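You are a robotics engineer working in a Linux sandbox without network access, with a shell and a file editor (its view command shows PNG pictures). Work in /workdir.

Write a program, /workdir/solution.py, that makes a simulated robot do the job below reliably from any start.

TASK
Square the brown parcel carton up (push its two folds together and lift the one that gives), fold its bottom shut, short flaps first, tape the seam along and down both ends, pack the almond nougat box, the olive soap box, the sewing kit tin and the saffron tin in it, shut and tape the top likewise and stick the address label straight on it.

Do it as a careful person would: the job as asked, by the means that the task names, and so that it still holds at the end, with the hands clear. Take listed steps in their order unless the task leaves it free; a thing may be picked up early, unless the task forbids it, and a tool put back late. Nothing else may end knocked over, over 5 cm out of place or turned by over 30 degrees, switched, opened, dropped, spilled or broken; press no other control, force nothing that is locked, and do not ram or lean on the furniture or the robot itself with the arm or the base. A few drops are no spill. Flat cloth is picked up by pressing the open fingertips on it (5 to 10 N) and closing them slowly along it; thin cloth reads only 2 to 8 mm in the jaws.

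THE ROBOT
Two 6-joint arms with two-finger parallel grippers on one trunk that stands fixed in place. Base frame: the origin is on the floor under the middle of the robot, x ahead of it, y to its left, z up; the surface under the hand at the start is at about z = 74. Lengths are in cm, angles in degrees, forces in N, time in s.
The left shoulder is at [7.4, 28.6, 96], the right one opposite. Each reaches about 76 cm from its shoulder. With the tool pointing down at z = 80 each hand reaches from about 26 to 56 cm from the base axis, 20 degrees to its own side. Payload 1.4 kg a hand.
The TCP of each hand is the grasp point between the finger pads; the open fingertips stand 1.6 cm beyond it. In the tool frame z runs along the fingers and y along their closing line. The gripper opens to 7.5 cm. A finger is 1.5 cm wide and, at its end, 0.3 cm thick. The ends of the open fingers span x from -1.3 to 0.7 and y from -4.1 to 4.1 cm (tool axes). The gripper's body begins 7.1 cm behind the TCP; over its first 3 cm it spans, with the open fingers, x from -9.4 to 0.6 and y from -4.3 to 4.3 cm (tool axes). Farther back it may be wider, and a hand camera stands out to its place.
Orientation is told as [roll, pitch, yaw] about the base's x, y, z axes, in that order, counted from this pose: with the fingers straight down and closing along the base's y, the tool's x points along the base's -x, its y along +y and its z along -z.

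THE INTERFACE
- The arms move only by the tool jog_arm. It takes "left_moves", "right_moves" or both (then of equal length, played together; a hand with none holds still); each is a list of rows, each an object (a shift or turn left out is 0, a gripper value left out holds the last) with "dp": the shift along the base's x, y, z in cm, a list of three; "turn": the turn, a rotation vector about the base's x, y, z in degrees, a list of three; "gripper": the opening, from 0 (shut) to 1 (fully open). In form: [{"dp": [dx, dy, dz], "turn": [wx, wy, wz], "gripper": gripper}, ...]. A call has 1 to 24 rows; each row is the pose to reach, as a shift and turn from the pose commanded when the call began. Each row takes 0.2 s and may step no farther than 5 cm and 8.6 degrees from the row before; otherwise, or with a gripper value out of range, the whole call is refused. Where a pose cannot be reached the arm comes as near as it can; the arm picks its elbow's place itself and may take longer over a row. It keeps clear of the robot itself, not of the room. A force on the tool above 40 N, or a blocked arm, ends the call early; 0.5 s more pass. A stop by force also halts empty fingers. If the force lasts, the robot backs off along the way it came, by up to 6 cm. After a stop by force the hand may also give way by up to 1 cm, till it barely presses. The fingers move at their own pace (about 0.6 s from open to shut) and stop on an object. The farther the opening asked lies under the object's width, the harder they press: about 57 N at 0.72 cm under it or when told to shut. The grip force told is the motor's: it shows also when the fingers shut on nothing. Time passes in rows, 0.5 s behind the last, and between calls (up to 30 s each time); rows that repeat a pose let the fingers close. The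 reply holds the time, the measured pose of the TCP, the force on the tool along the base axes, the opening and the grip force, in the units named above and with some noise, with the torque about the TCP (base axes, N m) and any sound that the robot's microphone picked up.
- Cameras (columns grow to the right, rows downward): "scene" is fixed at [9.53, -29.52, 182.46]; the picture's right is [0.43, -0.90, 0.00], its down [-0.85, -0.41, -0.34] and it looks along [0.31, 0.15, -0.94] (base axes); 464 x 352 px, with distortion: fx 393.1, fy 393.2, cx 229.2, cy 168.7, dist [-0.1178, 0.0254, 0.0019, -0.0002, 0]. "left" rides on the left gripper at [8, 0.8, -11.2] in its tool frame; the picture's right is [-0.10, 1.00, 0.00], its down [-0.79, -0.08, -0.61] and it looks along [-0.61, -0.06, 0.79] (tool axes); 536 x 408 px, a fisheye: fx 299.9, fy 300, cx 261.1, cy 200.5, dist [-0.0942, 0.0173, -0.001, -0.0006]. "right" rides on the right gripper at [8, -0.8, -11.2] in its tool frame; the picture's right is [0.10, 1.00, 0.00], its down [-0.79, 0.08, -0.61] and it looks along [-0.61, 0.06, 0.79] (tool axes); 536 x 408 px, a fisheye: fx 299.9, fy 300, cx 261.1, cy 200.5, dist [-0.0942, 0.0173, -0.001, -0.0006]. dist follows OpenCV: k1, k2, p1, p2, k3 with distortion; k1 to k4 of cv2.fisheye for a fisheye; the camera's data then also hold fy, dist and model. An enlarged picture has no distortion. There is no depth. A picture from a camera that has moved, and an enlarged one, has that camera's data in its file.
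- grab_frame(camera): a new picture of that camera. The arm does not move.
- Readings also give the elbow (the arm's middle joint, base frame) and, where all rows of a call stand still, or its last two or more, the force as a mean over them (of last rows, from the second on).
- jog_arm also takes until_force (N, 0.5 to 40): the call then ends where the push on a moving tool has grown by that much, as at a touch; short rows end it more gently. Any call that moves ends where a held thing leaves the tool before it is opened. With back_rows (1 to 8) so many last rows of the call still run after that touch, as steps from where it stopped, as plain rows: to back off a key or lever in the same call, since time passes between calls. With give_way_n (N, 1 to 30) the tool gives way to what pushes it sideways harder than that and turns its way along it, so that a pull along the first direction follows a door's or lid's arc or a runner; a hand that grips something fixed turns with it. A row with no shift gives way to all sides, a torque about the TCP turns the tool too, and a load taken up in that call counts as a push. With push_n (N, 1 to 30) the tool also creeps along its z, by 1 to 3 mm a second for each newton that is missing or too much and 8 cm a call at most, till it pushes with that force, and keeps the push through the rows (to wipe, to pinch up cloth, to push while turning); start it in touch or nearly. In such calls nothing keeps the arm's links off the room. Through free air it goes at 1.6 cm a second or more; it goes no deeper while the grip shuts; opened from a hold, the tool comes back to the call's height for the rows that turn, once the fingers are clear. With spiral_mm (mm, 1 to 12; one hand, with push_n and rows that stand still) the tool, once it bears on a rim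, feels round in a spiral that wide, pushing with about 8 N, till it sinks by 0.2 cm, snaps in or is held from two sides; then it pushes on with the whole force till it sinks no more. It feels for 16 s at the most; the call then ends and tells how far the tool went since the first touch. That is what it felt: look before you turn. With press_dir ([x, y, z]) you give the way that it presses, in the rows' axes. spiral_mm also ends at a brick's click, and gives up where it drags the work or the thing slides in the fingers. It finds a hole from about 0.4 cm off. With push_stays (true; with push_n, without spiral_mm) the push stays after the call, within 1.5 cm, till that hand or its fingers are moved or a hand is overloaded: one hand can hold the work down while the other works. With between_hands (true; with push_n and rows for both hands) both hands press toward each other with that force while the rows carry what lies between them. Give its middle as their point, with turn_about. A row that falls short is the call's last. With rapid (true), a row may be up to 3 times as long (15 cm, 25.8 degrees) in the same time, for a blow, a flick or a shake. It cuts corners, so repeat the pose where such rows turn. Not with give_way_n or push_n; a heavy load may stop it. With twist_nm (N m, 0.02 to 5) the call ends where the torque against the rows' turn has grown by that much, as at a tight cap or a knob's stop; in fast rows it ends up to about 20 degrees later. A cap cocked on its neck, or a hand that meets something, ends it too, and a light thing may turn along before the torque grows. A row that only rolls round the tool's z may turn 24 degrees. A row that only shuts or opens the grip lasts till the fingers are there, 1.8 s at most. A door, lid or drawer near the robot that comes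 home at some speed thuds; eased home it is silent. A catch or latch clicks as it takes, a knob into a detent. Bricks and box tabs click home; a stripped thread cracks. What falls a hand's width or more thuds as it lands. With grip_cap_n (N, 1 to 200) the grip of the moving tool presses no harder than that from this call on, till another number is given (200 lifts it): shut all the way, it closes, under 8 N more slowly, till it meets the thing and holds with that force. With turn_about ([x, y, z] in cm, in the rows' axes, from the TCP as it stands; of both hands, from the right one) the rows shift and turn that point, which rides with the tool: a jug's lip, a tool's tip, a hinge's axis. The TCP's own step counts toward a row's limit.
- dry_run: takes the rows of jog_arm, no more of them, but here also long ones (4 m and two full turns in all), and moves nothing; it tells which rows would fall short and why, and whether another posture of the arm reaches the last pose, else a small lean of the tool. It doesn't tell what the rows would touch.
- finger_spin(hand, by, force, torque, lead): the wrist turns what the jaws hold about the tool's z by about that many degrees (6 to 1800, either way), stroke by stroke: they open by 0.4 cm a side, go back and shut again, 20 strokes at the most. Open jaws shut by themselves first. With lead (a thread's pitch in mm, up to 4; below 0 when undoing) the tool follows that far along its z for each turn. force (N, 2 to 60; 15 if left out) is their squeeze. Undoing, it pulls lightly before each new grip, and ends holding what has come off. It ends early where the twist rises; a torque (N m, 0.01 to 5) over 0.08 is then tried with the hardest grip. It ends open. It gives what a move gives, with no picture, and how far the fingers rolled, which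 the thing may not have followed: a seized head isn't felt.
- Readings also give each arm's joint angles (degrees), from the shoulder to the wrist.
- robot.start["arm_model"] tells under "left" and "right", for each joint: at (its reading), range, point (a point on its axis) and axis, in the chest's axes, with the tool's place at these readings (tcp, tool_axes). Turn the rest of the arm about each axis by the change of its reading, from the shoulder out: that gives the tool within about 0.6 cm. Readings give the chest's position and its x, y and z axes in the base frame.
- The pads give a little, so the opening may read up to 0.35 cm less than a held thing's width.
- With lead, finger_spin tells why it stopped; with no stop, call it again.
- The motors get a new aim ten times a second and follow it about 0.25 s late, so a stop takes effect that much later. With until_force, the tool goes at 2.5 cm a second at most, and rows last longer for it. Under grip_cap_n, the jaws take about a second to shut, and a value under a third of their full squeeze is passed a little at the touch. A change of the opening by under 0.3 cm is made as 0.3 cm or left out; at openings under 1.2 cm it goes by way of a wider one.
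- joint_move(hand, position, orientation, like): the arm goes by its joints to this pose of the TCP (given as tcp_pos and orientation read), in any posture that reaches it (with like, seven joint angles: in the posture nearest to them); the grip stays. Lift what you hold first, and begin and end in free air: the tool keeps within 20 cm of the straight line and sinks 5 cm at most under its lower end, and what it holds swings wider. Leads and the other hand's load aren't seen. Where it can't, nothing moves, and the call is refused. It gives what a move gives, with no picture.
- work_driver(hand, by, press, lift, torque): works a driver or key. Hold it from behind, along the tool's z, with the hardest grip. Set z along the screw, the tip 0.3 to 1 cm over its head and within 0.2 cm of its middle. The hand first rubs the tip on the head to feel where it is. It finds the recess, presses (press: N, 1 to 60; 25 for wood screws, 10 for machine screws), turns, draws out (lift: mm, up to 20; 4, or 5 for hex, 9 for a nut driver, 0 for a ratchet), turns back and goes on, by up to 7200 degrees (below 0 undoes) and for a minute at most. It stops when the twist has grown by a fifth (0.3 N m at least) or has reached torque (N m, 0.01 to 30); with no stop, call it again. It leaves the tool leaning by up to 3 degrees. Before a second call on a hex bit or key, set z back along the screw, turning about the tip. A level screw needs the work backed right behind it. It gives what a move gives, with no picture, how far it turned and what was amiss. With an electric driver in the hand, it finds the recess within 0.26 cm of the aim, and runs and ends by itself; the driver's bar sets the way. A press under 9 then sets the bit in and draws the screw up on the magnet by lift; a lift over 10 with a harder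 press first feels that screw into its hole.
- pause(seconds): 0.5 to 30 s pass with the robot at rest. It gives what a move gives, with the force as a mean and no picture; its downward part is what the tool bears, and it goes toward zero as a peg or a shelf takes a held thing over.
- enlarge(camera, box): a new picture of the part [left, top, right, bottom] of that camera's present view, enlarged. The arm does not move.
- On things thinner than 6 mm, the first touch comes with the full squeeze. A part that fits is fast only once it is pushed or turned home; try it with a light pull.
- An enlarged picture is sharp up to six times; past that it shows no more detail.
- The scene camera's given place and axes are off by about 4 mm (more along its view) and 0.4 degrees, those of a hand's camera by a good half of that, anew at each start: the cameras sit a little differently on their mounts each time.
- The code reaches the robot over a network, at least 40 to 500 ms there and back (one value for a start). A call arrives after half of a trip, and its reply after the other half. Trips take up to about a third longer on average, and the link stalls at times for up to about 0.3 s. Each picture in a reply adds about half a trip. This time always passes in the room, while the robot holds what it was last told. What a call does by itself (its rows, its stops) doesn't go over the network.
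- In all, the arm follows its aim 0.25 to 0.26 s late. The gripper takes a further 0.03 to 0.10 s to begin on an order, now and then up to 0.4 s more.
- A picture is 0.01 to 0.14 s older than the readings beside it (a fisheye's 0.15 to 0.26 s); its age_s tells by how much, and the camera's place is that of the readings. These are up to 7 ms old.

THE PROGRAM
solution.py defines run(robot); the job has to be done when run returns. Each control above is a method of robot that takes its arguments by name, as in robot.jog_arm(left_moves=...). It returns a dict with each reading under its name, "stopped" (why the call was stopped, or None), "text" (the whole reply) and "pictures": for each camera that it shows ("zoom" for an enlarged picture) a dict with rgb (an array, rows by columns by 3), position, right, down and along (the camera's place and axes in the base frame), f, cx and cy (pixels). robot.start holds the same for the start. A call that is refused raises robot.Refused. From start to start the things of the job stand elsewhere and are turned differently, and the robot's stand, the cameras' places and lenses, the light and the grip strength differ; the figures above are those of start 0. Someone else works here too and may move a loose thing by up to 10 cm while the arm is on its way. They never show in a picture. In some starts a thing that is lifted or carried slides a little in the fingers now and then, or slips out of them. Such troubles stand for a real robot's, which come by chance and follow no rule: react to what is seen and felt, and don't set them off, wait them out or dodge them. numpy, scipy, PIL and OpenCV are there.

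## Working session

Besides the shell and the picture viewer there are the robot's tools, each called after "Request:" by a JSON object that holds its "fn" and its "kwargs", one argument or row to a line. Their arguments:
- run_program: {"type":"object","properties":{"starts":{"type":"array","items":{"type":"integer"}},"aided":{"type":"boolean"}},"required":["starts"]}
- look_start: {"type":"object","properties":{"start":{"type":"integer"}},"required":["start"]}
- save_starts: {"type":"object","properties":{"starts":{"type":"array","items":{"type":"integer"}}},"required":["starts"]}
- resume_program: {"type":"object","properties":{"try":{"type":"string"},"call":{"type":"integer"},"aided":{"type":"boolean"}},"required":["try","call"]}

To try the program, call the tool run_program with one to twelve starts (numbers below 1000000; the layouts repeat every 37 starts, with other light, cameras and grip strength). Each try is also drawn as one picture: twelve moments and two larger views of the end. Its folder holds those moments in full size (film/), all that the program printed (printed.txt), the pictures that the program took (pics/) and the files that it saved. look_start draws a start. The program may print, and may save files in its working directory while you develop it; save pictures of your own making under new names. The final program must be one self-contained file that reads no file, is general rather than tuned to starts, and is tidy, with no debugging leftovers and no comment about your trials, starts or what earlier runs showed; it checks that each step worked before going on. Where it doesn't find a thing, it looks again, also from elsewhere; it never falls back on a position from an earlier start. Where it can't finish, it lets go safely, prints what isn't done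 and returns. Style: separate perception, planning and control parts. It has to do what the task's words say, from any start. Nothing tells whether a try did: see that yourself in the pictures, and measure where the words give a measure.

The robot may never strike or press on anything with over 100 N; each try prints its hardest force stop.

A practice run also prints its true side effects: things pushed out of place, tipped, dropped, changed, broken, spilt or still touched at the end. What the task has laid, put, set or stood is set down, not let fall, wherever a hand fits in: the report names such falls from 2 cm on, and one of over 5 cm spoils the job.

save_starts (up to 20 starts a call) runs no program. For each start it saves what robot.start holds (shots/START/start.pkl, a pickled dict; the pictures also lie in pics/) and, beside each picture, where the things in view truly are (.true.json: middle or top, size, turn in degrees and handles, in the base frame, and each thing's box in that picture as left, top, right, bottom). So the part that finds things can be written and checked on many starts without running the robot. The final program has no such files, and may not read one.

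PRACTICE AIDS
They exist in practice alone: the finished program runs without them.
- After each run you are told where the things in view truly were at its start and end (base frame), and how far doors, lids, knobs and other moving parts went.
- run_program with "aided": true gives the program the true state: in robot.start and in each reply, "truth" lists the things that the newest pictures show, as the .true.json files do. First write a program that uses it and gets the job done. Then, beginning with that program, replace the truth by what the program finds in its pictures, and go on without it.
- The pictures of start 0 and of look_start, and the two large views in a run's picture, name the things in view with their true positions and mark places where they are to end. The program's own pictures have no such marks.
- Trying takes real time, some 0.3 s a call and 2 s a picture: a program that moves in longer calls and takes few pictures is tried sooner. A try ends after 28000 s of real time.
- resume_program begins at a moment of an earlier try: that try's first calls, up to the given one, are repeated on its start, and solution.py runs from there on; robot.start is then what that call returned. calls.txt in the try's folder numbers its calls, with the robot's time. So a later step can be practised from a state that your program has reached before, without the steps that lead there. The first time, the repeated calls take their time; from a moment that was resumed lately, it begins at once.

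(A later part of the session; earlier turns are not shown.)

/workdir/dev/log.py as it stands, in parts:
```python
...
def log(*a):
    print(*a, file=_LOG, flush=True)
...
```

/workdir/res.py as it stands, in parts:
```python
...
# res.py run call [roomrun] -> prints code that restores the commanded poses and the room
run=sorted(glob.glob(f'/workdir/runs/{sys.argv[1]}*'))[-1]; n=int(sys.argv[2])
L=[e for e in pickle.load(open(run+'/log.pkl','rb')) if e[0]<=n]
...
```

```bash
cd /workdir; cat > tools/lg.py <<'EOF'
import sys,glob,re
# lg.py run step_first step_last [regex to keep] [regex to drop]
run=sorted(glob.glob(f'/workdir/runs/{sys.argv[1]}'+('' if 'start' in sys.argv[1] else '*')))
for r in run:
    print('####',r.split('/')[-1]); step=-1
    for l in open(r+'/log.txt'):
        m=re.match(r'== (\d+)',l)
        if m: step=int(m.group(1)); continue
        if not int(sys.argv[2])<=step<=int(sys.argv[3]): continue
        if len(sys.argv)>4 and not re.search(sys.argv[4],l): continue
        if len(sys.argv)>5 and re.search(sys.argv[5],l): continue
        l=l.strip().replace("'",'').replace('left: ','L').replace('right: ','R').replace('near: ','N').replace('far: ','F').replace('/carton box','').replace('corner','c').replace(' tilt 90','').replace(' 90. ]',']').replace(', ',',')
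        l=re.sub(r' +',' ',l).replace('[ ','[').replace(' ]',']'); l=re.sub(r' dz -?0\.[0-3]','',l); l=re.sub(r'(\d\.\d)\d',r'\1',l); l=re.sub(r'(\d)\.(?=[ \]])',r'\1',l).replace(' 90]',']')
        print(step,l[:150])
EOF
python3 tools/lg.py 132 1 2 'box|STOP|SHORT|lacks|FAIL'
```

```text
#### 132_start16
1 [25] square_up [38.3 3.6 1.7 0] moved [0.4 3.8 1.7] c 93.6 tilt 0 {L0,F0,N1}
2 [38] stand_at [42.7 2.9 -48.6] moved [0.8 1 -2.7] c 88.4 {N1,L0,R0}
2 [54] fold_bottom [43.0 3.1 -46.4] moved [0.3 0.2 2.2] c 88.8 {N1,L0,R22}
2 [70] fold_bottom [43.3 2.9 -46.0] moved [0.3 -0.2 0.4] c 88.2 {N1,L22,R22}
2 [88] fold_bottom [43.0 2.8 -45.4] moved [-0.3 -0.1 0.6] c 87.7 {N-1,L100,R101}
2 [100] stand_at [41.8 2.2 -48.6] moved [-0.1 0.2 -2.7] c 87.9 {N-1,L93,R100}
2 [119] fold_long_flaps [41.5 2.4 -50.1] moved [-0.4 0.2 -1.5] c 88.0 {N53,L93,R100,F53}
#### 132_start17
1 [26] square_up [42.3 -2.7 0.5 0] moved [0.4 1.5 0.6] c 93.6 tilt 0 {L0,F0,R0}
2 [39] stand_at [48.7 -5.0 -49.8] moved [1.7 -0.1 -0.9] c 92.5 {N1,R0,L0}
2 [49] stand_at [47.1 -4.5 -52.7] moved [1 0.4 -4.2] c 89.2 {N1,R0,L0}
2 [65] fold_bottom [48.1 -3.8 -52.1] moved [1 0.7 0.6] c 90 {N1,L0,R21}
2 [81] fold_bottom [49.6 -6.9 -61.2] moved [1.5 -3.1 -9.2] c 91.0 {N1,R21}
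2 SHORT 83 travel/true_up left row 2 (row 2: joint 6 at its end (1 is at the shoulder); short by 0.9 cm and 1.0 degrees)
2 SHORT 84 fold_bottom/break_creases left row 3 (row 3: joint 6 at its end (1 is at the shoulder); short by 1.0 cm and 2.0 degrees)
2 STOP 86 fold_bottom/break_creases stopped in row 2 (left hand): the force on the tool passed its limit at 40 N (the readings are from after the
2 [100] fold_bottom [47.1 -8.7 -56.2] moved [-2.6 -1.8 5] c 87.7 {N14,R98}
2 [110] stand_at [47.6 -4.9 -53.8] moved [0.6 0.1 -4.8] c 87.7 {N14,L-14}
2 [120] stand_at [47.3 -4.6 -52.3] moved [0.6 0.4 -4.8] c 87.7 {N14,L-14}
2 [139] fold_long_flaps [42.3 2.5 -64.2] moved [-4.9 7.2 -11.9] c 87.7 {N43,R95,L-14,F1}
#### 132_start2
1 [25] square_up [43.4 5.9 1.1 0] moved [0.5 4.1 1.1] c 93.6 tilt 0 {L0,F0}
2 [39] stand_at [42.2 2.1 -47.6] moved [0.2 0.2 -1.6] c 86.1 {N1,L0,R0}
2 [55] fold_bottom [41.6 1.5 -49.2] moved [-0.6 -0.6 -1.6] c 85.5 {N1,L0,R21}
2 [71] fold_bottom [41.5 1.2 -49.4] moved [-0 -0.3 -0.2] c 85.7 {N0,L22,R21}
2 [89] fold_bottom [41.6 1.1 -48.8] moved [0.1 -0 0.6] c 87.8 {N-2,L83,R102}
2 [100] stand_at [42.2 1.9 -47.6] moved [0.2 -0.1 -1.6] c 87.7 {N-1,L83,R102}
2 [119] fold_long_flaps [41.9 2.7 -48.8] moved [-0.2 0.8 -1.2] c 90.6 {N53,L88,R102,F53}
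#### 132_start22
1 [23] square_up [40.8 -4.7 1.1 0] moved [-0.1 1.4 1.1] c 93.6 tilt 0 {L0,F0}
2 [37] stand_at [42.2 -0.3 -39.8] moved [2.2 -0.4 3.1] c 88.3 {N0,L0}
2 [49] stand_at [39.7 -0.3 -42.3] moved [0.8 -0.6 2.2] c 85.0 {N0,L0}
2 [65] fold_bottom [40.4 0.2 -39.5] moved [0.7 0.6 2.8] c 87.8 {N0,L0,R20}
2 [81] fold_bottom [41 0.6 -38.7] moved [0.6 0.4 0.7] c 87.9 {N0,L23}
2 [99] fold_bottom [40.6 0.7 -38.1] moved [-0.4 0.1 0.7] c 87.6 {N0,L109}
2 [111] stand_at [40.2 -0.6 -39.7] moved [0.3 -0.7 3.3] c 87.7 {N0,L98}
2 [122] stand_at [40.2 -0.8 -40.8] moved [0.4 -1.2 3.7] c 89.1 {N0,L98}
2 [141] fold_long_flaps [40.7 -1.2 -41.3] moved [0.6 -0.3 -0.5] c 89.9 {N54,L98}
#### 132_start31
1 [25] square_up [42.8 -9.1 1.1 0] moved [-0.1 1 1.1] c 93.6 tilt 0 {L0,F0,R0}
2 [38] stand_at [42.7 -5.7 -64.4] moved [0.7 1.2 -6.5] c 90 {N1,L0,R0}
2 [50] stand_at [41.9 -6.7 -62.5] moved [0.3 0.9 -6] c 90 {N1,L0,R0}
2 [62] stand_at [42.2 -6.3 -61.8] moved [0.3 0.8 -5.4] c 90 {N1,L0,R0}
2 [78] fold_bottom [41.8 -6.0 -58.2] moved [-0.4 0.3 3.6] c 84.2 {N1,L0,R20}
2 [94] fold_bottom [41.9 -6.2 -54.5] moved [0 -0.2 3.7] c 86.4 {N0,L22,R20}
2 [112] fold_bottom [40.8 -7 -55.8] moved [-1 -0.7 -1.3] c 87.7 {N-2,L98}
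2 [124] stand_at [41.6 -6.2 -60.6] moved [-0.4 0.7 -2.6] c 90 {N-1,L98,R89}
2 [141] fold_long_flaps [41.5 -6.1 -60.6] moved [-0.1 0.1 0] c 90 {N53,L98,R89}
#### 132_start35
1 [24] square_up [43.3 3.3 0.5 0] moved [0.4 3.6 0.6] c 93.6 tilt 0 {L0,F0,N1}
2 [38] stand_at [43.5 2.7 -46.9] moved [0.5 0.7 -0.9] c 89.2 {N1,L0,R0,F1}
2 [54] fold_bottom [43.4 2.7 -47.1] moved [-0.1 0 -0.3] c 87.6 {N1,L0,R21,F1}
2 [70] fold_bottom [43.9 2.7 -48.8] moved [0.5 -0 -1.7] c 86.5 {N0,L22,R21,F1}
2 [88] fold_bottom [43.8 2.7 -48.8] moved [-0.1 0 0.1] c 87.7 {N-2,L100,R101,F-2}
2 [100] stand_at [43.1 2.2 -48] moved [0.1 0.3 -2] c 87.7 {N-1,L94,R100,F1}
2 [119] fold_long_flaps [43.1 2.2 -49.6] moved [-0 -0 -1.6] c 89.2 {N53,L94,R100,F54}
#### 132_start36
1 [23] square_up [43.0 -10.8 0.5 0] moved [0.1 2.3 0.6] c 93.5 tilt 0 {R0,L0,F0}
2 STOP 28 stand_at/carry stopped in row 9 (right hand): the held thing left the tool; the commanded pose is now the measured one
2 [36] stand_at [47.7 -12.0 -54.7] moved [4.8 -5 0.2] c 88.6 {R0,N0}
2 [47] stand_at [42.2 -6.0 -57.0] moved [0.8 -0.5 -1.9] c 87.5 {N0,R0,L0}
2 [63] fold_bottom [41.9 -5.9 -54.1] moved [-0.3 0.1 2.9] c 88.9 {N0,R23,L0}
2 [79] fold_bottom [42.2 -7.0 -51.0] moved [0.3 -1.1 3.1] c 86.8 {N0,R23,L22}
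2 [97] fold_bottom [42.1 -6.9 -50.6] moved [-0.1 0.1 0.4] c 87.7 {N0,L98,R105}
2 [108] stand_at [43.3 -7.1 -56.2] moved [0.4 -0.2 -1.2] c 87.7 {N0,L92,R105}
2 [125] fold_long_flaps [38.1 -0.2 -67.9] moved [-5.2 6.9 -11.7] c 89.0 {N36,R104,L91}
#### 132_start4
1 [24] square_up [41.3 -11.7 0.5 0] moved [0.4 2.5 0.6] c 93.6 tilt 0 {R0,L0}
2 [37] stand_at [42.4 -3.7 -42.9] moved [0.4 -1.8 3] c 92.5 {N1,L0}
2 [49] stand_at [41.8 -3.3 -44.8] moved [0.1 -2.2 2.6] c 97.9 {N1,L0}
2 [65] fold_bottom [42.7 -2.9 -47.8] moved [0.9 0.4 -3] c 90 {N-1,L0,R20}
2 [81] fold_bottom [43.2 -2.6 -50.2] moved [0.5 0.3 -2.4] c 90 {N-1,L23,R20}
2 [99] fold_bottom [42.9 -2.7 -50.6] moved [-0.3 -0.1 -0.4] c 89.1 {N-1,L94,R97}
2 [110] stand_at [43.0 -2.7 -47.2] moved [1 -0.8 -1.3] c 88.0 {N-1,L94}
2 [129] fold_long_flaps [40.8 5.8 -60.6] moved [-2.2 8.6 -13.3] c 88.3 {F-1}
#### 132_start7
1 [23] square_up [43.6 1.6 2.2 0] moved [0.7 2.8 2.3] c 93.6 tilt 0 {L0,F0}
2 [37] stand_at [42.9 2.5 -47.2] moved [0.9 0.6 -1.2] c 88.7 {N1,L0,R0}
2 [53] fold_bottom [43.6 3.2 -48.4] moved [0.7 0.6 -1.2] c 86.4 {N1,L0,R21}
2 [69] fold_bottom [43.9 3.6 -50.8] moved [0.4 0.4 -2.4] c 84.1 {N-1,L22,R21}
2 [87] fold_bottom [44.1 3.9 -49.2] moved [0.2 0.3 1.6] c 87.7 {N-2,L99,R102}
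2 [99] stand_at [42.1 1.9 -47.6] moved [0.1 -0.1 -1.6] c 87.8 {N-1,L94,R102}
2 [118] fold_long_flaps [42.2 1.8 -49.1] moved [0.1 -0.1 -1.5] c 90.7 {N54,L94,R102,F54}
#### 132_start9
1 [24] square_up [42.9 -6.2 0.5 0] moved [-0 2 0.6] c 93.6 tilt 0 {L0,R0,F0}
2 SHORT 33 stand_at/carry right row 1 (row 1: the arm cant take that pose from this posture; short by 0.0 cm and 8.0 degrees)
2 [39] stand_at [50.6 -2.1 -69.3] moved [8.7 0.9 -14.3] c 67.9 {N1,R0}
2 [51] stand_at [39.8 -5.2 -59.8] moved [-0.6 -1.8 -6.4] c 77.2 {N1,R0,L0,F-2}
2 [63] stand_at [44.2 -2.5 -59.9] moved [1.1 -0.6 -6.5] c 79.3 {N1,L0,R0}
2 [79] fold_bottom [44.5 -2.3 -58.2] moved [0.4 0.1 1.7] c 84.2 {N1,L0,R20}
2 [95] fold_bottom [45.0 -2.4 -58.0] moved [0.5 -0 0.2] c 86.0 {N-1,L23,R20}
2 [113] fold_bottom [44.6 -3.2 -60.3] moved [-0.4 -0.8 -2.3] c 87.7 {N-1,R104,L103}
2 [125] stand_at [42.6 -3.5 -57.0] moved [0.6 -0.5 -2] c 87.7 {N-1,L98,R104}
2 [144] fold_long_flaps [42.0 -3.1 -59.3] moved [-0.6 0.3 -2.3] c 87.7 {N53,L93,R104}
```

```bash
cd /workdir; for s in 36 4 7; do python3 tools/lg.py 132_start$s 2 2 'break_cr' | tail -4; done;  python3 tools/lg.py 132_start17 2 2 'twist' | tail -5; for s in 7 22 31; do python3 tools/lg.py 132_start$s 3 3; done
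```

```text
2 [112] break_creases [-1.5 2.1 -0.4] c 87.7 {N10,F12,R104,L91} [5.3 -0.2 2.7] [-10.4 -0.1 3.1]
2 [114] break_creases [-1.2 1.5 -1.4] c 87.7 {N2,F3,L91,R104} [7.2 0.2 6.5] [-10.2 0.1 3.2]
2 [116] break_creases [-1.2 1.9 -3.5] c 87.7 {N74,F7,R104,L91} [-2.9 -0.2 3.2] [6.4 -0.8 2]
2 [118] break_creases [-1.2 1.9 -3.5] c 87.8 {F3,N38,R104,L91} [-6.6 0.1 6.6] [7.4 0.1 3.1]
2 [115] break_creases [-0.5 0.2 -2.2] c 90.2 {N4,F58,R97,L94} [2.7 0 3.9] [-8.9 0.1 4.1]
2 [117] break_creases [-0.5 0.3 -2.2] c 90.9 {N2,F28,L94,R97} [7.1 0.2 6.5] [-9.8 -0 3.5]
2 [119] break_creases [0.7 -1.8 -1.4] c 92.0 {F47,N14,R97,L94} [-6.4 0.2 1.4] [7.5 -0.5 2.8]
2 [121] break_creases [0.6 -1 -0.7] c 91.9 {F32,N1,R97,L94} [-7.5 -0.1 6.1] [7.8 0.2 3.6]
2 [104] break_creases [-0.5 0.5 -1.3] c 89.4 {N6,F56,R102,L94} [3.3 0.2 4.1] [-9.3 0.1 3.9]
2 [106] break_creases [-0.5 0.6 -1] c 89.8 {N2,F27,R102,L94} [6.9 0.1 6.5] [-9.9 -0 3.6]
2 [108] break_creases [-0.3 0.4 -1.5] c 89.6 {N69,F38,L94,R102} [-3.8 -0.1 3.2] [6.1 -0.2 3.3]
2 [110] break_creases [-0.3 0.4 -1.5] c 89.6 {F28,N33,R102,L94} [-6.7 0 6.8] [7.2 -0 3.5]
2 [70] twist_in [1.4 -2.6 -8.3] c 90.7 {L0,N1,F-1,R21} [-4.8 12.3 6.4]
2 [72] twist_in [1.4 -2.9 -8.9] c 90.9 {N1,L0,F-1,R21} [-4.8 7.9 3.2]
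2 [74] twist_in [1.5 -3 -9.2] c 90.8 {N1,L0,F-1,R21} [-4.5 9.2 5.2]
2 [76] twist_in [1.5 -3.1 -9.2] c 91.0 {N1,L0,F-1,R21} [-4.6 9.3 5.3]
2 [78] twist_in [1.5 -3.1 -9.2] c 91.0 {N1,L0,R21,F-1} [-10.3 9.3 5.4]
#### 132_start7
3 [120] gun [49.4 26.5 76.9] moved [0 0]
3 [132] grip [-10.5 -0.7 -1.2] [-0.2 -2.9 -7.8] 2.1
3 [134] (0,0,0,0,0,9) s -2.4 n 1.2 z 9.9 g 4 side 3 | read s -0.1 n -0.4 z 10.0 g -0 side -1 | box [0 0 0.1] [54,54]
3 [138] grip [-10.8 -2.1 -1.0] [-0.2 -5 -4.2] 2.1
3 [140] (-11.30000000000001,0,0,-43,0,8) s -13.8 n 1.7 z 7.8 g -40 side 5 | read s -11.2 n 0.1 z 9.1 g -43 side 0 | box [0 -0 -0.1] [54,54]
3 [144] grip [-10.0 -3.2 -1.0] [-0.1 -4.6 -3.2] 2.1
3 [146] (-12.30000000000001,-3,-90,-43,0,2.5) s -16.7 n -0.2 z 3.4 g -45 side -0 | read s -16.0 n 0.1 z 3.0 g -43 side 0 | box [0 -0 -0.1] [54,54]
3 [148] (-12.30000000000001,5.5,-90,-43,0,2.5) s -16.9 n 0.2 z -4.6 g -45 side 0 | read s -16.3 n 0.3 z -5.0 g -43 side 0 | box [0 -0 -0.1] [54,54]
3 [150] (-12.30000000000001,5.5,-90,-43,0,2.5) s -16.7 n -0.3 z -5.0 g -45 side -1 | read s -16.2 n 0.1 z -5.4 g -43 side 0 | box [0 -0 -0.1] [54,54]
3 [155] (-12.30000000000001,0.5,-90,-43,5) s -13.6 n -1.0 z -0.6 g -47 side -1 | read s -12.3 n -0.8 z -0.7 g -46 side -1 | box [-0.1 0.1 0.2] [91,87] r
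3 [157] (-11.3,0,0,-32,6) s -13.6 n -1.1 z -2.0 g -30 side -2 | read s -13.0 n -1.0 z -2.2 g -29 side -2 | box [-0.1 0.2 0.2] [91,87]
3 [159] (-3,0,0,-22,6) s -13.8 n -0.1 z -2.9 g -9 side -0 | read s -12.6 n 0.3 z -2.6 g -10 side 1 | box [-0.2 0.2 0.2] [91,87] rip
3 [163] (3,0,0,5,6) s -13.6 n -3.2 z -4.0 g 13 side -9 | read s -3.1 n -3.6 z -3.7 g 10 side -10 | box [-5.6 -6.8 11.3] [53,90]
3 HEARD 164 roll/roll snap
3 [165] (9,0,0,36,6) s -14.7 n -1.8 z -2.9 g 42 side 15 | read s 3.7 n -3.6 z -3.0 g 39 side -14 | box [-4.2 -13.5 42.5] [70,90] snap
3 SHORT 166 roll/roll left row 2 (row 2: the arm would meet the other arm; short by 0.9 cm and 1.0 degrees)
3 [167] (11.70000000000002,0,0,45,5) s -14.5 n -2.6 z -3.0 g 42 side 14 | read s 3.9 n -3.7 z -3.1 g 39 side -15 | box [-3.8 -13.6 42.8] [70,90]
3 SHORT 168 roll/roll left row 1 (row 1: the arm would meet the other arm; short by 0.9 cm and 1.0 degrees)
3 [169] (12.30000000000001,-1.5,90,47,0,2) s -14.5 n -2.7 z -3.0 g 42 side 14 | read s 4.0 n -3.7 z -3.2 g 39 side -15 | box [-3.8 -13.6 42.8] [70,90]
3 SHORT 170 roll/roll left row 1 (row 1: the arm would meet the other arm; short by 1.4 cm and 2.0 degrees)
3 [171] (12.30000000000001,3.2,90,47,0,2) s -14.5 n -2.7 z -3.0 g 42 side 14 | read s 4.0 n -3.8 z -3.1 g 39 side -15 | box [-3.8 -13.6 42.8] [70,90]
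3 SHORT 172 roll/roll left row 1 (row 1: the arm would meet the other arm; short by 1.5 cm and 1.0 degrees)
3 [173] (12.30000000000001,3.2,90,47,0,2) s -14.5 n -2.7 z -3.0 g 42 side 14 | read s 4.0 n -3.8 z -3.1 g 39 side -15 | box [-3.8 -13.6 42.8] [70,90]
3 SHORT 174 roll/roll left row 1 (row 1: the arm would meet the other arm; short by 1.5 cm and 1.0 degrees)
3 [175] (12.30000000000001,3.2,90,47,0,2) s -14.5 n -2.7 z -3.0 g 42 side 14 | read s 4.0 n -3.8 z -3.1 g 39 side -15 | box [-3.8 -13.6 42.8] [70,90]
3 SHORT 176 roll/roll left row 1 (row 1: the arm would meet the other arm; short by 0.9 cm and 1.0 degrees)
3 [177] (12.30000000000001,5.5,90,47,5) s -14.5 n -2.7 z -3.0 g 42 side 14 | read s 4.0 n -3.8 z -3.1 g 39 side -15 | box [-3.8 -13.7 42.8] [70,90]
3 SHORT 178 roll/roll left row 1 (row 1: the arm would meet the other arm; short by 1.8 cm and 2.0 degrees)
3 [179] (12.30000000000001,-9,90,15,0,2.5) s -14.5 n -2.7 z -3.0 g 42 side 14 | read s 4.0 n -3.8 z -3.1 g 39 side -15 | box [-3.8 -13.7 42.8] [70,90]
3 SHORT 180 roll/roll left row 1 (row 1: the arm would meet the other arm; short by 3.1 cm and 4.0 degrees)
3 [181] (-8,0,0,-8,0,7) s -14.5 n -2.7 z -3.0 g 42 side 14 | read s 4.0 n -3.8 z -3.1 g 39 side -15 | box [-3.8 -13.7 42.8] [70,90]
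3 SHORT 182 _run_module_as_main/tape_seam right row 1 (row 1: the arm would meet the other arm; short by 2.3 cm and 3.0 degrees)
3 STOP 185 return_gun/travel stopped in row 24 (left hand): the arm was blocked; the commanded pose is now the measured one
3 [198] tape_seam [38.8 -24.4 6.0] moved [-3.4 -26.3 55.2] c 92.1 {N54,R101,F54,L94}
#### 132_start22
3 [143] gun [36.4 22.1 76.9] moved [0.5 4]
3 SHORT 150 sight/travel left row 23 (row 23: the arm would meet the other arm; short by 1.7 cm and 2.0 degrees)
3 SHORT 151 travel/true_up left row 1 (row 1: the arm would meet the other arm; short by 1.7 cm and 2.0 degrees)
3 [155] grip [-10.6 -0.8 -0.3] [-0 -4.4 -0.7] 2.1
3 [157] (0,0,0,0,0,9) s 0.1 n 1.4 z 10.3 g -1 side 4 | read s -0.4 n 0.1 z 10.0 g 1 side -0 | box [0 0 0] [54,54]
3 [161] grip [-10.6 -1.8 -0.7] [0.1 -5 1.3] 2.1
3 [163] (-11.30000000000001,0,0,-43,0,8) s -12.0 n 2.9 z 9.9 g -45 side 7 | read s -11.1 n -0.1 z 8.7 g -43 side -0 | box [0 0 0] [54,54]
3 [167] grip [-9.7 -2.5 -1.3] [0 -2 2.5] 2.1
3 [169] (-12.30000000000001,-3,-90,-43,0,2.5) s -16.2 n 1.6 z 3.4 g -46 side 1 | read s -15.7 n 0.2 z 2.8 g -43 side -0 | box [0 0 0] [54,54]
3 [171] (-12.30000000000001,5.5,-90,-43,0,2.5) s -16.6 n 1.7 z -4.7 g -45 side 1 | read s -16.2 n 0.3 z -5.4 g -43 side -0 | box [0 0 0] [54,54]
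3 [173] (-12.30000000000001,5.5,-90,-43,0,2.5) s -16.6 n 1.3 z -5.1 g -45 side 1 | read s -16.2 n -0.0 z -5.8 g -43 side -0 | box [0 0 0] [54,54]
3 [178] (-12.30000000000001,0.5,-90,-43,5) s -13.6 n 0.8 z -0.3 g -47 side 1 | read s -12.4 n -0.9 z -0.8 g -45 side -2 | box [-0.1 0.1 0] [91,82] rip r
3 [180] (-11.3,0,0,-32,6) s -13.7 n -0.6 z -2.4 g -30 side -3 | read s -13.2 n -1.4 z -2.8 g -29 side -3 | box [-0.2 0.1 0] [91,83]
3 [182] (-3,0,0,-22,6) s -13.8 n 0.2 z -3.5 g -9 side -2 | read s -12.6 n 0.4 z -3.4 g -10 side -1 | box [-0.2 0.1 0] [91,83] rip
3 HEARD 185 roll/roll snap
3 [186] (3,0,0,5,6) s -5.4 n -12.3 z -5.0 g 4 side -14 | read s 2.5 n -3.4 z -4.9 g 6 side -11 | box [-0.9 -11.8 -9.5] [70,80] snap
3 SHORT 187 roll/roll left row 20 (row 20: the arm would meet the other arm; short by 1.1 cm and 2.0 degrees)
3 [188] (9,0,0,36,6) s -1.9 n -12.2 z -3.9 g 34 side -23 | read s 6.0 n -1.6 z -4.4 g 37 side -11 | box [-0.9 -11.9 -9.6] [70,80]
3 SHORT 189 roll/roll left row 1 (row 1: the arm would meet the other arm; short by 0.9 cm and 1.0 degrees)
3 [190] (11.70000000000002,0,0,45,5) s -1.9 n -12.2 z -3.9 g 34 side -23 | read s 6.0 n -1.6 z -4.4 g 37 side -11 | box [-0.9 -11.9 -9.6] [70,80]
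3 SHORT 191 roll/roll left row 1 (row 1: the arm would meet the other arm; short by 1.0 cm and 1.0 degrees)
3 [192] (12.30000000000001,-1.5,90,47,0,2) s -1.9 n -12.2 z -3.9 g 34 side -23 | read s 6.1 n -1.6 z -4.5 g 37 side -11 | box [-0.9 -12 -9.6] [70,80]
3 SHORT 193 roll/roll left row 1 (row 1: the arm would meet the other arm; short by 1.5 cm and 2.0 degrees)
3 [194] (12.30000000000001,3.2,90,47,0,2) s -1.9 n -12.2 z -3.9 g 34 side -23 | read s 6.1 n -1.6 z -4.4 g 37 side -11 | box [-0.9 -12 -9.6] [70,80]
3 SHORT 195 roll/roll left row 1 (row 1: the arm would meet the other arm; short by 1.5 cm and 2.0 degrees)
3 [196] (12.30000000000001,3.2,90,47,0,2) s -1.9 n -12.2 z -3.9 g 34 side -23 | read s 6.1 n -1.6 z -4.4 g 37 side -11 | box [-0.9 -12 -9.6] [70,80]
3 SHORT 197 roll/roll left row 1 (row 1: the arm would meet the other arm; short by 1.3 cm and 1.0 degrees)
3 [198] (12.30000000000001,3.2,90,47,0,2) s -1.9 n -12.3 z -3.9 g 34 side -23 | read s 6.1 n -1.5 z -4.4 g 37 side -11 | box [-0.9 -12 -9.6] [70,80]
3 SHORT 199 roll/roll left row 1 (row 1: the arm would meet the other arm; short by 1.0 cm and 2.0 degrees)
3 [200] (12.30000000000001,5.5,90,47,5) s -1.8 n -12.1 z -3.9 g 34 side -23 | read s 6.1 n -1.6 z -4.4 g 37 side -11 | box [-0.8 -12 -9.6] [70,80]
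3 SHORT 201 roll/roll left row 1 (row 1: the arm would meet the other arm; short by 1.7 cm and 2.0 degrees)
3 [202] (12.30000000000001,-9,90,15,0,2.5) s -1.8 n -12.1 z -3.9 g 34 side -23 | read s 6.1 n -1.6 z -4.4 g 37 side -11 | box [-0.8 -12 -9.6] [70,80]
3 [204] (-8,0,0,-8,0,7) s -14.5 n -4.8 z 10.6 g -13 side -5 | read s -5.4 n 13.4 z 10.6 g -10 side 6 | box [-0.7 -12.7 -16.7] [54,91]
3 [219] tape_seam [39.2 -19.7 -84.8] moved [-1.5 -18.5 -43.5] c 88.0 {F50,R101}
3 route lacks left schedule/route 1.1 2
3 route lacks left schedule/route 1.1 2
#### 132_start31
3 [143] gun [52.3 16 76.9] moved [0 1]
3 [156] grip [-8.6 -1.1 -0.0] [0.1 -6.2 1.6] 2.1
3 [158] (0,0,0,0,0,9) s 2.8 n 0.8 z 11.6 g 1 side 5 | read s 1.4 n 0.1 z 9.5 g 1 side 1 | box [-0.1 -0 0] [53,53]
3 [162] grip [-8.7 -0.3 -0.3] [0 -4.7 0] 2.1
3 [164] (-11.30000000000001,0,0,-43,0,8) s -9.5 n 1.2 z 10.1 g -41 side 6 | read s -9.6 n 0.4 z 8.5 g -42 side 2 | box [-0.1 -0 0] [53,53]
3 [168] grip [-9.6 -0.2 -0.3] [-0 -4.9 -0.7] 2.1
3 [170] (-12.30000000000001,-3,-90,-43,0,2.5) s -11.5 n 0.6 z 5.4 g -45 side 2 | read s -12.2 n 0.2 z 5.9 g -46 side 2 | box [-0.1 0.1 0] [56,58]
3 [172] (-12.30000000000001,5.5,-90,-43,0,2.5) s -14.1 n 1.2 z -6.0 g -42 side 1 | read s -14.2 n 0.3 z -5.6 g -43 side 1 | box [-0.7 0.2 0.5] [53,53]
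3 [177] (-12.30000000000001,0.5,-90,-43,5) s -13.5 n 1.0 z -3.0 g -40 side 3 | read s -12.7 n 0.3 z -2.2 g -41 side 2 | box [-0.6 0.1 0.2] [85,89] rip
3 [179] (-11.3,0,0,-32,6) s -13.5 n 0.3 z -3.9 g -26 side 1 | read s -12.6 n -0.2 z -3.3 g -27 side 0 | box [-0.6 0.1 0.2] [85,90] rip
3 [181] (-3,0,0,-22,6) s -13.6 n 0.7 z -3.9 g -6 side 3 | read s -11.7 n 0.6 z -3.9 g -8 side 2 | box [-0.8 -0 0] [86,90] rip rip
3 HEARD 184 roll/roll snap
3 [185] (3,0,0,5,6) s -13.6 n -10.1 z -5.3 g 11 side -5 | read s 1.8 n -3.5 z -5.4 g 7 side -9 | box [-2.6 -14.3 24.4] [53,90] snap
3 [187] (9,0,0,36,6) s -4.0 n -13.8 z -5.2 g 34 side 7 | read s 11.5 n -1.4 z -5.6 g 34 side -8 | box [-1.8 -15.1 26.8] [53,90]
3 SHORT 188 roll/roll left row 6 (row 6: the arm would meet the other arm; short by 0.8 cm and 1.0 degrees)
3 [189] (11.70000000000002,0,0,45,5) s -5.1 n -12.8 z -4.1 g 40 side 9 | read s 10.3 n -1.4 z -4.2 g 40 side -10 | box [-1.7 -15.2 26.8] [53,90]
3 [191] (12.30000000000001,-1.5,90,47,0,2) s -7.7 n -13.3 z -1.1 g 49 side 7 | read s 8.6 n -3.4 z -1.0 g 46 side -18 | box [-1.3 -16.1 24.8] [53,90]
3 [193] (12.30000000000001,3.2,90,47,0,2) s -5.2 n -11.8 z -3.3 g 42 side 9 | read s 10.0 n -0.6 z -3.3 g 43 side -13 | box [-1.1 -16.2 24.8] [53,90]
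3 [195] (12.30000000000001,3.2,90,47,0,2) s -5.0 n -11.8 z -3.3 g 42 side 9 | read s 10.1 n -0.4 z -3.3 g 43 side -13 | box [-1 -16.3 24.8] [53,90]
3 STOP 196 roll/roll stopped in row 2 (left hand): the force on the tool passed its limit at 40 N (the readings are from after the
3 [197] (12.30000000000001,3.2,90,47,0,2) s -4.4 n -12.5 z -5.0 g 42 side 8 | read s 10.1 n -2.4 z -5.0 g 40 side -17 | box [-1 -16.3 24] [53,86]
3 SHORT 198 roll/roll left row 2 (row 2: the arm would meet the other arm; short by 0.6 cm and 2.0 degrees)
3 [199] (12.30000000000001,5.5,90,47,5) s -4.2 n -11.7 z -5.8 g 44 side 10 | read s 9.9 n -0.9 z -5.7 g 44 side -15 | box [-1 -16.3 24] [53,86]
3 SHORT 200 roll/roll left row 1 (row 1: the arm would meet the other arm; short by 1.2 cm and 3.0 degrees)
3 [201] (12.30000000000001,-9,90,15,0,2.5) s -4.4 n -11.4 z -5.8 g 45 side 10 | read s 9.6 n -0.7 z -5.9 g 45 side -15 | box [-0.8 -16.4 24] [53,85]
3 [203] (-8,0,0,-8,0,7) s -15.1 n -6.2 z 8.2 g -8 side 4 | read s -7.2 n 8.4 z 8.3 g -9 side 1 | box [0.1 -16.8 -3.6] [38,67]
3 [219] tape_seam [40.7 -19.1 -51.5] moved [-0.7 -13 9.1] c 88.5 {R89,F53,N42}
```

```bash
cd /workdir; cat > tools/rl.py <<'EOF'
import sys,glob,re
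# rl.py run : taping in short
for r in sorted(glob.glob(f'/workdir/runs/{sys.argv[1]}'+('' if 'start' in sys.argv[1] else '*'))):
    out=''
    for l in open(r+'/log.txt'):
        if l.startswith('==') and 'tape' in l: out+='\n'+r.split('_')[-1]+' '+l.split()[1]+':'
        m=re.search(r'\] \((\S+), (\S+), (\S+), ([^,]+), ([^,)]+).*?\) s (\S+) n (\S+) z (\S+) g (\S+) side (\S+) \| read s (\S+) n (\S+) z (\S+) g (\S+) .*box \[(.*?)\] (\[.*?\])(.*)',l)
        if m:
            a=[float(v) for v in m.groups()[:14]]
            if a[3]==0 or (a[4]==0 and a[2]==0): continue
            b=[float(v) for v in m.group(15).split()]
            out+=f" {a[5]:.1f},{a[6]:.1f},{a[7]:.1f}({a[5]-a[10]:+.1f}{a[6]-a[11]:+.1f}{a[7]-a[12]:+.1f})"+('r' if 'rip' in m.group(17) else '')+('S' if 'snap' in m.group(17) else '')+('B%.0f'%max(abs(b[0]),abs(b[1])) if max(abs(b[0]),abs(b[1]))>.7 else '')
    print(out)
EOF
for s in 2 35 16 9; do python3 tools/rl.py 132_start$s; done; for s in 9 16 2 35; do python3 tools/lg.py 132_start$s 4 11 '.' 'twist_in \[|break_cr|\] \(|grip \[|roll/roll snap|ravel/true_up|(box|tin) \[.*moved \[0 0\]'; done
```

```text
start2 3: -14.7,-1.0,2.2(+0.9-1.1-1.0) -15.1,-1.2,-6.1(+0.8-1.3-0.9) -13.6,-1.4,-2.5(+0.2-1.3-1.1)r -10.8,-1.1,1.3(+0.6-1.3-0.4)r -3.7,-0.5,1.0(+0.1-0.8-0.4)r 2.4,-0.5,1.1(+0.0+0.1+0.4)r 8.8,-0.2,1.2(+0.4+0.3+0.6)r 11.3,-0.0,1.2(+0.2+0.3+0.5)r 15.8,0.6,1.7(+0.3+0.3+0.2) 16.3,0.7,-3.0(+0.6+0.2+0.2) 16.1,0.3,-3.4(+0.4+0.3+0.3) 13.7,-0.0,-4.9(+1.1+0.4+0.2)r 17.4,0.5,9.3(+1.1+0.4+0.3)S
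start2 10: -15.0,-1.2,2.1(+0.7-1.0-0.7) -15.2,-1.1,-6.2(+0.7-1.0-0.7) -13.5,-1.1,-2.2(+0.2-1.0-0.9)r -10.9,-1.1,0.9(+0.4-0.9-0.3)r -3.4,-0.1,0.9(+0.1-0.5+0.1)r 2.5,-0.3,0.9(-0.2+0.3+0.7)r 8.7,-0.4,0.8(+0.0+0.4+0.8)r 11.4,0.3,0.9(+0.0+0.4+0.8)r 15.9,0.9,2.0(+0.5+0.3+0.4) 15.8,1.2,-2.4(+0.1+0.5+0.7) 15.7,0.6,-2.9(+0.0+0.4+0.6) 13.7,0.4,-4.6(+0.9+0.5+0.4)r 17.1,0.5,9.1(+0.9+0.5+0.4)S

start35 3: -16.0,0.0,3.0(-0.1+0.0+0.0) -16.1,0.0,-5.0(-0.2-0.2-0.1) -13.6,-0.5,-1.4(-0.9-0.1-0.5)r -13.5,-0.9,-1.7(+0.0-0.6-1.0)r -13.8,0.0,-3.2(-1.3-0.2-0.3)r -13.7,-1.9,-4.1(-12.2+1.5-0.2)B8 -15.4,-5.0,-5.2(-18.2+2.0+0.3)SB12 -15.1,-4.1,-5.6(-22.9-2.5+0.1)B19 -15.1,-4.1,-5.6(-22.9-2.5+0.2)B19 -14.8,-3.8,-5.7(-22.7-2.4+0.0)B19 -14.8,-3.9,-5.7(-22.7-2.5+0.0)B19 -14.8,-3.8,-5.7(-22.7-2.4+0.0)B19 -14.8,-3.8,-5.7(-22.7-2.4+0.0)B19 -14.8,-3.8,-5.7(-22.7-2.4+0.0)B19
start35 10:

start16 3: -16.3,0.2,3.3(-0.4+0.1+0.2) -16.5,0.3,-5.0(-0.3+0.1+0.2) -13.6,-0.6,-1.2(-1.0-0.1-0.3)r -13.5,-0.8,-0.7(-0.9-0.9-1.0)r -13.8,-0.6,-2.8(-1.7-0.7-0.4)r -13.8,-0.8,-4.0(-12.3+2.1-0.2)B8 -14.5,-3.7,-5.4(-18.4+1.6+0.0)rB13 -14.5,-3.9,-5.4(-18.4+1.3+0.0)B13 -14.5,-3.9,-5.4(-18.4+1.3+0.0)B13 -14.5,-3.9,-5.4(-18.4+1.3+0.0)B13 -14.5,-3.9,-5.4(-18.4+1.3+0.0)B13 -14.5,-3.9,-5.4(-18.4+1.3+0.0)B13 -14.6,-3.9,-5.4(-18.6+1.3+0.0)B13 -14.6,-4.0,-5.4(-18.6+1.2+0.0)B13
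start16 10: -16.1,0.0,3.0(-0.3-0.1+0.1) -16.1,0.1,-5.5(-0.2-0.1+0.1) -13.6,-0.5,-1.1(-0.9-0.3-0.1)r -13.4,-0.9,-2.1(-0.4-0.3+0.0) -13.8,0.1,-2.3(-2.1-0.6-0.3)r -14.3,-8.8,-4.7(-13.6-4.7+0.0)B10 -4.7,-14.3,-3.6(-14.4-14.1+0.6)SB10 -1.5,-14.5,-2.5(-13.8-16.2+0.5)B10 1.6,-14.0,1.1(-12.7-17.8+0.2)B10 2.6,-15.1,-3.6(-13.1-18.8+0.2)B10 0.6,-17.9,-3.4(-15.4-18.2+0.2)B10 0.6,-18.1,-3.5(-15.3-18.2+0.1)B10 -6.0,-15.9,-4.1(-14.9-13.5+0.4)B10 0.2,-18.6,8.7(-16.0-18.6+0.0)B10

start9 3: -15.6,0.4,2.5(+0.1+0.4-0.6) -15.7,0.6,-6.0(+0.2+0.6-0.7) -13.7,-0.2,-2.0(-0.6+0.3-0.9)r -11.5,-0.0,1.1(+0.0+0.0-0.2)r -3.9,0.2,1.1(-0.2+0.0-0.2)r 2.3,-0.2,1.1(-0.2+0.0+0.0)r 8.1,-0.6,1.1(-0.4-0.3+0.1)r 10.8,-0.7,1.1(-0.4-0.5+0.1)r 15.2,-0.3,1.1(-0.5-0.3-0.1) 15.4,-0.0,-3.3(-0.4-0.4-0.1) 15.2,-0.5,-3.7(-0.5-0.5-0.1) 13.6,-0.4,-5.1(+0.4-0.2-0.2)r 16.3,-0.4,8.3(+0.2-0.4-0.5)S
#### 132_start9
4 [229] lay_down [46.7 -3.6 -21.1 0] moved [0.8 -0.5 8.3] c 87.9 tilt 0 {F1,L-1,R0} {}
4 [242] stand_at [40.7 -4.6 -55.8] moved [-1.3 -1.7 -0.9] c 90 dz -0.5 {N1,R0,L-1} {}
4 [253] stand_at [43.0 -3.0 -54.3] moved [0.4 -0.9 0.2] c 90 dz -0.5 {N1,L-1,R0} {}
5 [255] almond nougat box [34.4 -49.7 75.3] moved [0 0]
5 [264] packed [(nougat,[-2.7,-0.2,-3.2],0)]
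6 [267] olive soap box [52.8 -48.6 75.7] moved [0 0]
6 [275] packed [(nougat,[-2.1,-0.3,-3.4],0),(soap,[5.2,1.8,-3.1],4)]
7 [277] sewing kit tin [45.7 -39.6 75.2] moved [6.2 1]
7 [279] sewing kit tin [45.7 -39.6 75.2] moved [0 0]
7 [287] packed [(nougat,[-2.1,-0.3,-3.4],0),(soap,[5.2,1.8,-3.1],3),(kit,[-2.7,0.9,-0.9],0)]
8 [290] saffron tin [62.1 -41.5 75.2] moved [0 0]
8 [298] packed [(nougat,[-2.1,-0.3,-3.4],0),(soap,[5.2,1.8,-3.1],3),(kit,[-2.7,0.9,-0.9],0),(tin,[5.1,0.9,-0.2],3)]
9 [302] fold_top [43.4 -3.6 -53.8] moved [0.4 -0.6 0.6] c 90 dz -0.5 {N1,R0,L-1} {}
9 [321] fold_top [49.6 -3.3 -66.1] moved [6.2 0.3 -12.3] c 87.9 {N1,L48,F-1,R22} {N90,L90,F90,R90}
9 [342] fold_top [46.9 -2.2 -78.0] moved [-2.7 1.1 -11.9] c 87.7 {L20,N1,F-1} {L90,N90,F90,R90}
9 SHORT 344 twist_in/travel right row 10 (row 10: the arm would meet the other arm; short by 0.4 cm and 0.0 degrees)
9 SHORT 345 twist_in/travel right row 1 (row 1: the arm would meet the other arm; short by 2.7 cm and 1.0 degrees)
9 SHORT 346 twist_in/travel right row 1 (row 1: the arm would meet the other arm; short by 2.6 cm and 1.0 degrees)
9 FAILED 346 Traceback (most recent call last):
9 File "solution.py",line 1783,in run
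9 step(arms,eyes); arms.dump()
9 ~~~~^^^^^^^^^^^^
9 File "solution.py",line 1470,in fold_top
9 twist_in(arms,"right",side,TWISTED)
9 ~~~~~~~~^^^^^^^^^^^^^^^^^^^^^^^^^^^^^^
9 File "solution.py",line 1430,in twist_in
9 arms.travel({hand: twisting(carton,hand,side,grip,0,off=6)},grip={hand: 4.0})
9 ~~~~~~~~~~~^^^^^^^^^^^^^^^^^^^^^^^^^^^^^^^^^^^^^^^^^^^^^^^^^^^^^^^^^^^^^^^^^^^^^^^^
9 File "solution.py",line 1177,in travel
9 raise Failure("an arm cannot get to where it is needed")
9 <run_path>.Failure: an arm cannot get to where it is needed
#### 132_start16
4 [209] lay_down [47.8 -16.4 3.4 0] moved [0.1 0 0.8] c 92.1 tilt 0 {R1,F0,L0} {}
4 [223] stand_at [41.0 4.6 -48.6] moved [-0.9 -0.4 -2.7] c 91.9 dz -0.4 {N0,L0,R1} {N90}
5 [225] almond nougat box [37.7 -38 75.3] moved [0 0]
5 [234] packed [(nougat,[-3.9,1.1,-3.4],0)]
6 [237] olive soap box [26.7 -32.7 75.7] moved [8.9 23]
6 [239] olive soap box [26.7 -32.7 75.7] moved [0 0]
6 [248] packed [(nougat,[-3.9,1.1,-3.4],0),(soap,[3.7,1.2,-3.1],3)]
7 [251] sewing kit tin [58.4 -11.9 75.2] moved [0 0]
7 [260] packed [(nougat,[-3.9,1.1,-3.4],0),(soap,[3.7,1.2,-3.1],3),(kit,[-3.9,1.4,-0.9],0)]
8 [262] saffron tin [57.2 -32.3 75.2] moved [0 0]
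8 [270] packed [(nougat,[-3.9,1.1,-3.4],0),(soap,[3.7,1.2,-3.1],3),(kit,[-3.9,1.4,-0.9],0),(tin,[3.8,1.6,-0.2],3)]
9 [274] fold_top [41.0 4.5 -48.6] moved [0 -0.1 0] c 91.9 dz -0.4 {N0,L0,R0} {N90}
9 [293] fold_top [40.9 4.5 -48.5] moved [-0.1 -0 0.1] c 91.9 {L111,N0,F0,R103} {L90,N90,F90}
9 [312] fold_top [43.4 5.9 -49.8] moved [2.5 1.4 -1.3] c 91.0 {L105,N0,F24,R103} {L90,N90,F90}
9 [332] fold_top [42.3 7.1 -47.3] moved [-1.1 1.1 2.5] c 90 dz -0.4 {N24,L86,R103,F19} {N90}
9 [341] fold_long_flaps [42.3 7.1 -47.1] moved [-0 0 0.2] c 90 dz -0.4 {N52,L88,R103,F53} {N90}
10 [343] gun [46.6 30.2 76.9] moved [1.3 1]
10 SHORT 389 roll/roll left row 7 (row 7: the arm would meet the other arm; short by 0.6 cm and 0.0 degrees)
10 [416] tape_seam [46.6 -3.2 -8.0] moved [4.3 -10.3 39.1] c 90.0 dz -0.5 {N49,L87} {}
11 [422] label [46.3 48.6 81.5] moved [0 0]
11 [446] stick_label [43.6 -5.7 -61.8] moved [-3 -2.5 -53.8] c 90 dz -0.5 {N42} {}
11 label [-39.6 -0.3 23.3] yaw 62 tilt 84
11 == done [446] t1032
#### 132_start2
4 [205] lay_down [47.2 1.9 -20.4 0] moved [1.2 -0.7 4] c 90.6 tilt 0 {F0,L0,N1} {}
4 [218] stand_at [41.5 1.1 -50] moved [-0.4 -0.8 -1] c 90 dz -0.5 {N1,L0,R0} {}
5 [220] almond nougat box [35 -33.2 75.3] moved [0 0]
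5 [229] packed [(nougat,[-3.4,1.0,-3.4],0)]
6 [232] olive soap box [27.3 -20.9 75.7] moved [0 0]
6 [242] packed [(nougat,[-3.3,1.0,-3.4],0),(soap,[4.5,1.0,-3.1],3)]
7 [245] sewing kit tin [47.3 -31 75.2] moved [0 0]
7 [253] packed [(nougat,[-3.3,1.0,-3.4],0),(soap,[4.5,1.0,-3.1],3),(kit,[-3.2,1.3,-0.9],0)]
8 [256] saffron tin [58.2 -33.3 75.2] moved [0 0]
8 [265] packed [(nougat,[-3.3,1.0,-3.4],0),(soap,[4.5,1.0,-3.1],3),(kit,[-3.2,1.3,-0.9],0),(tin,[4.3,1.6,-0.2],3)]
9 [269] fold_top [41.6 0.9 -49.4] moved [0.1 -0.2 0.5] c 90 dz -0.5 {N1,L0,R0} {}
9 [290] fold_top [41.5 0.9 -49.4] moved [-0 -0 -0] c 90.6 {L108,N1,F-1,R104} {L90,N90,F90}
9 [309] fold_top [44.7 2.9 -48.1] moved [3.2 2 1.3] c 90.6 {L94,F25,N1,R104} {L90,N90,F90}
9 [328] fold_top [45.7 4.8 -42.1] moved [1 1.9 6] c 90 dz -0.5 {N22,L83,R104} {}
9 [338] fold_long_flaps [45.7 4.8 -42.1] moved [0 -0 0] c 90 dz -0.5 {N53,L88,R104,F53} {}
10 [340] gun [47.2 35.9 76.9] moved [2.9 4]
10 [342] gun [47.2 35.9 76.9] moved [0 0]
10 [413] tape_seam [45.6 4.7 -42.3] moved [-0.1 -0.1 -0.2] c 89.5 dz -0.5 {N90,L90,R104,F90} {}
11 [424] turn_parcel [44.5 4.8 1.3] moved [-1.1 0.1 1.3] c 89.5 dz -0.5 {L90,N90,F90} {}
11 [426] label [45.5 52.5 81.5] moved [0 0]
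11 [449] stick_label [44.5 4.8 1.3] moved [0 0 0] c 89.5 dz -0.5 {L90,N90,F90} {}
11 label [2 47.6 2.1] yaw 89 tilt 0
11 == done [449] t1108
#### 132_start35
4 [211] lay_down [43.9 -17.9 -10.7 0] moved [0.8 -0.5 -4.2] c 92.1 tilt 15 dz 2.6 {R0,F0,L0} {R98}
4 STOP 216 stand_at/carry stopped in row 4 (right hand): the held thing left the tool; the commanded pose is now the measured one
4 [224] stand_at [44.5 3.7 -50.4] moved [1.5 1.7 -1.5] c 92.1 {N1,L0,R0} {N90}
4 [235] stand_at [42.2 1.9 -50.4] moved [-0 0.8 -2.2] c 91.9 {N1,L0,R0} {N90}
5 [237] almond nougat box [50.2 -32.8 75.3] moved [0 0]
5 [245] packed [(nougat,[-4.1,1.5,-3.4],0)]
6 [247] olive soap box [48.4 -24.9 75.7] moved [6.4 10]
6 [249] olive soap box [48.4 -24.9 75.7] moved [0 0]
6 [258] packed [(nougat,[-4.1,1.5,-3.4],0),(soap,[3.8,1.7,-3.1],4)]
7 [261] sewing kit tin [64.2 -18.8 75.2] moved [0 0]
7 [269] packed [(nougat,[-4.1,1.5,-3.4],0),(soap,[3.8,1.7,-3.1],4),(kit,[-3.7,4.1,-0.9],0)]
8 [272] saffron tin [62.1 -27.8 75.2] moved [0 0]
8 [281] packed [(nougat,[-4.1,1.5,-3.4],0),(soap,[3.8,1.7,-3.1],4),(kit,[-3.7,4.1,-0.9],0),(tin,[4.1,1.4,-0.2],4)]
9 [285] fold_top [42.2 1.8 -50.4] moved [0 -0.1 0] c 91.9 dz -0.4 {N1,L0,R0} {N90}
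9 [305] fold_top [42.2 1.8 -50.3] moved [-0.1 -0 0.1] c 91.9 {L112,N1,F-6,R102} {L90,N90,F90}
9 [324] fold_top [43.1 1.4 -53.8] moved [1 -0.4 -3.5] c 91.9 {L111,N1,F25,R102} {L90,N90,F90}
9 [343] fold_top [42.3 2.8 -50.1] moved [-0.8 1.4 3.7] c 91.7 dz -0.4 {N23,L88,R102,F19} {N90}
9 [352] fold_long_flaps [42.3 2.8 -50.1] moved [0 0 0] c 91.5 dz -0.4 {N53,L89,R102,F53} {N90}
10 [354] gun [67.2 37.2 76.9] moved [1.7 3]
10 [356] gun [67.2 37.2 76.9] moved [0 0]
10 HEARD 360 tape_seam/take_gun thud
10 STOP 360 tape_seam/take_gun stopped in row 24 (left hand): the held thing left the tool; the commanded pose is now the measured one
10 FAILED 361 Traceback (most recent call last):
10 File "solution.py",line 1783,in run
10 step(arms,eyes); arms.dump()
10 ~~~~^^^^^^^^^^^^
10 File "solution.py",line 1605,in tape_seam
10 take_gun(arms,eyes)
10 ~~~~~~~~^^^^^^^^^^^^
10 File "solution.py",line 1512,in take_gun
10 raise Failure("the tape gun is not in the hand")
10 <run_path>.Failure: the tape gun is not in the hand
```

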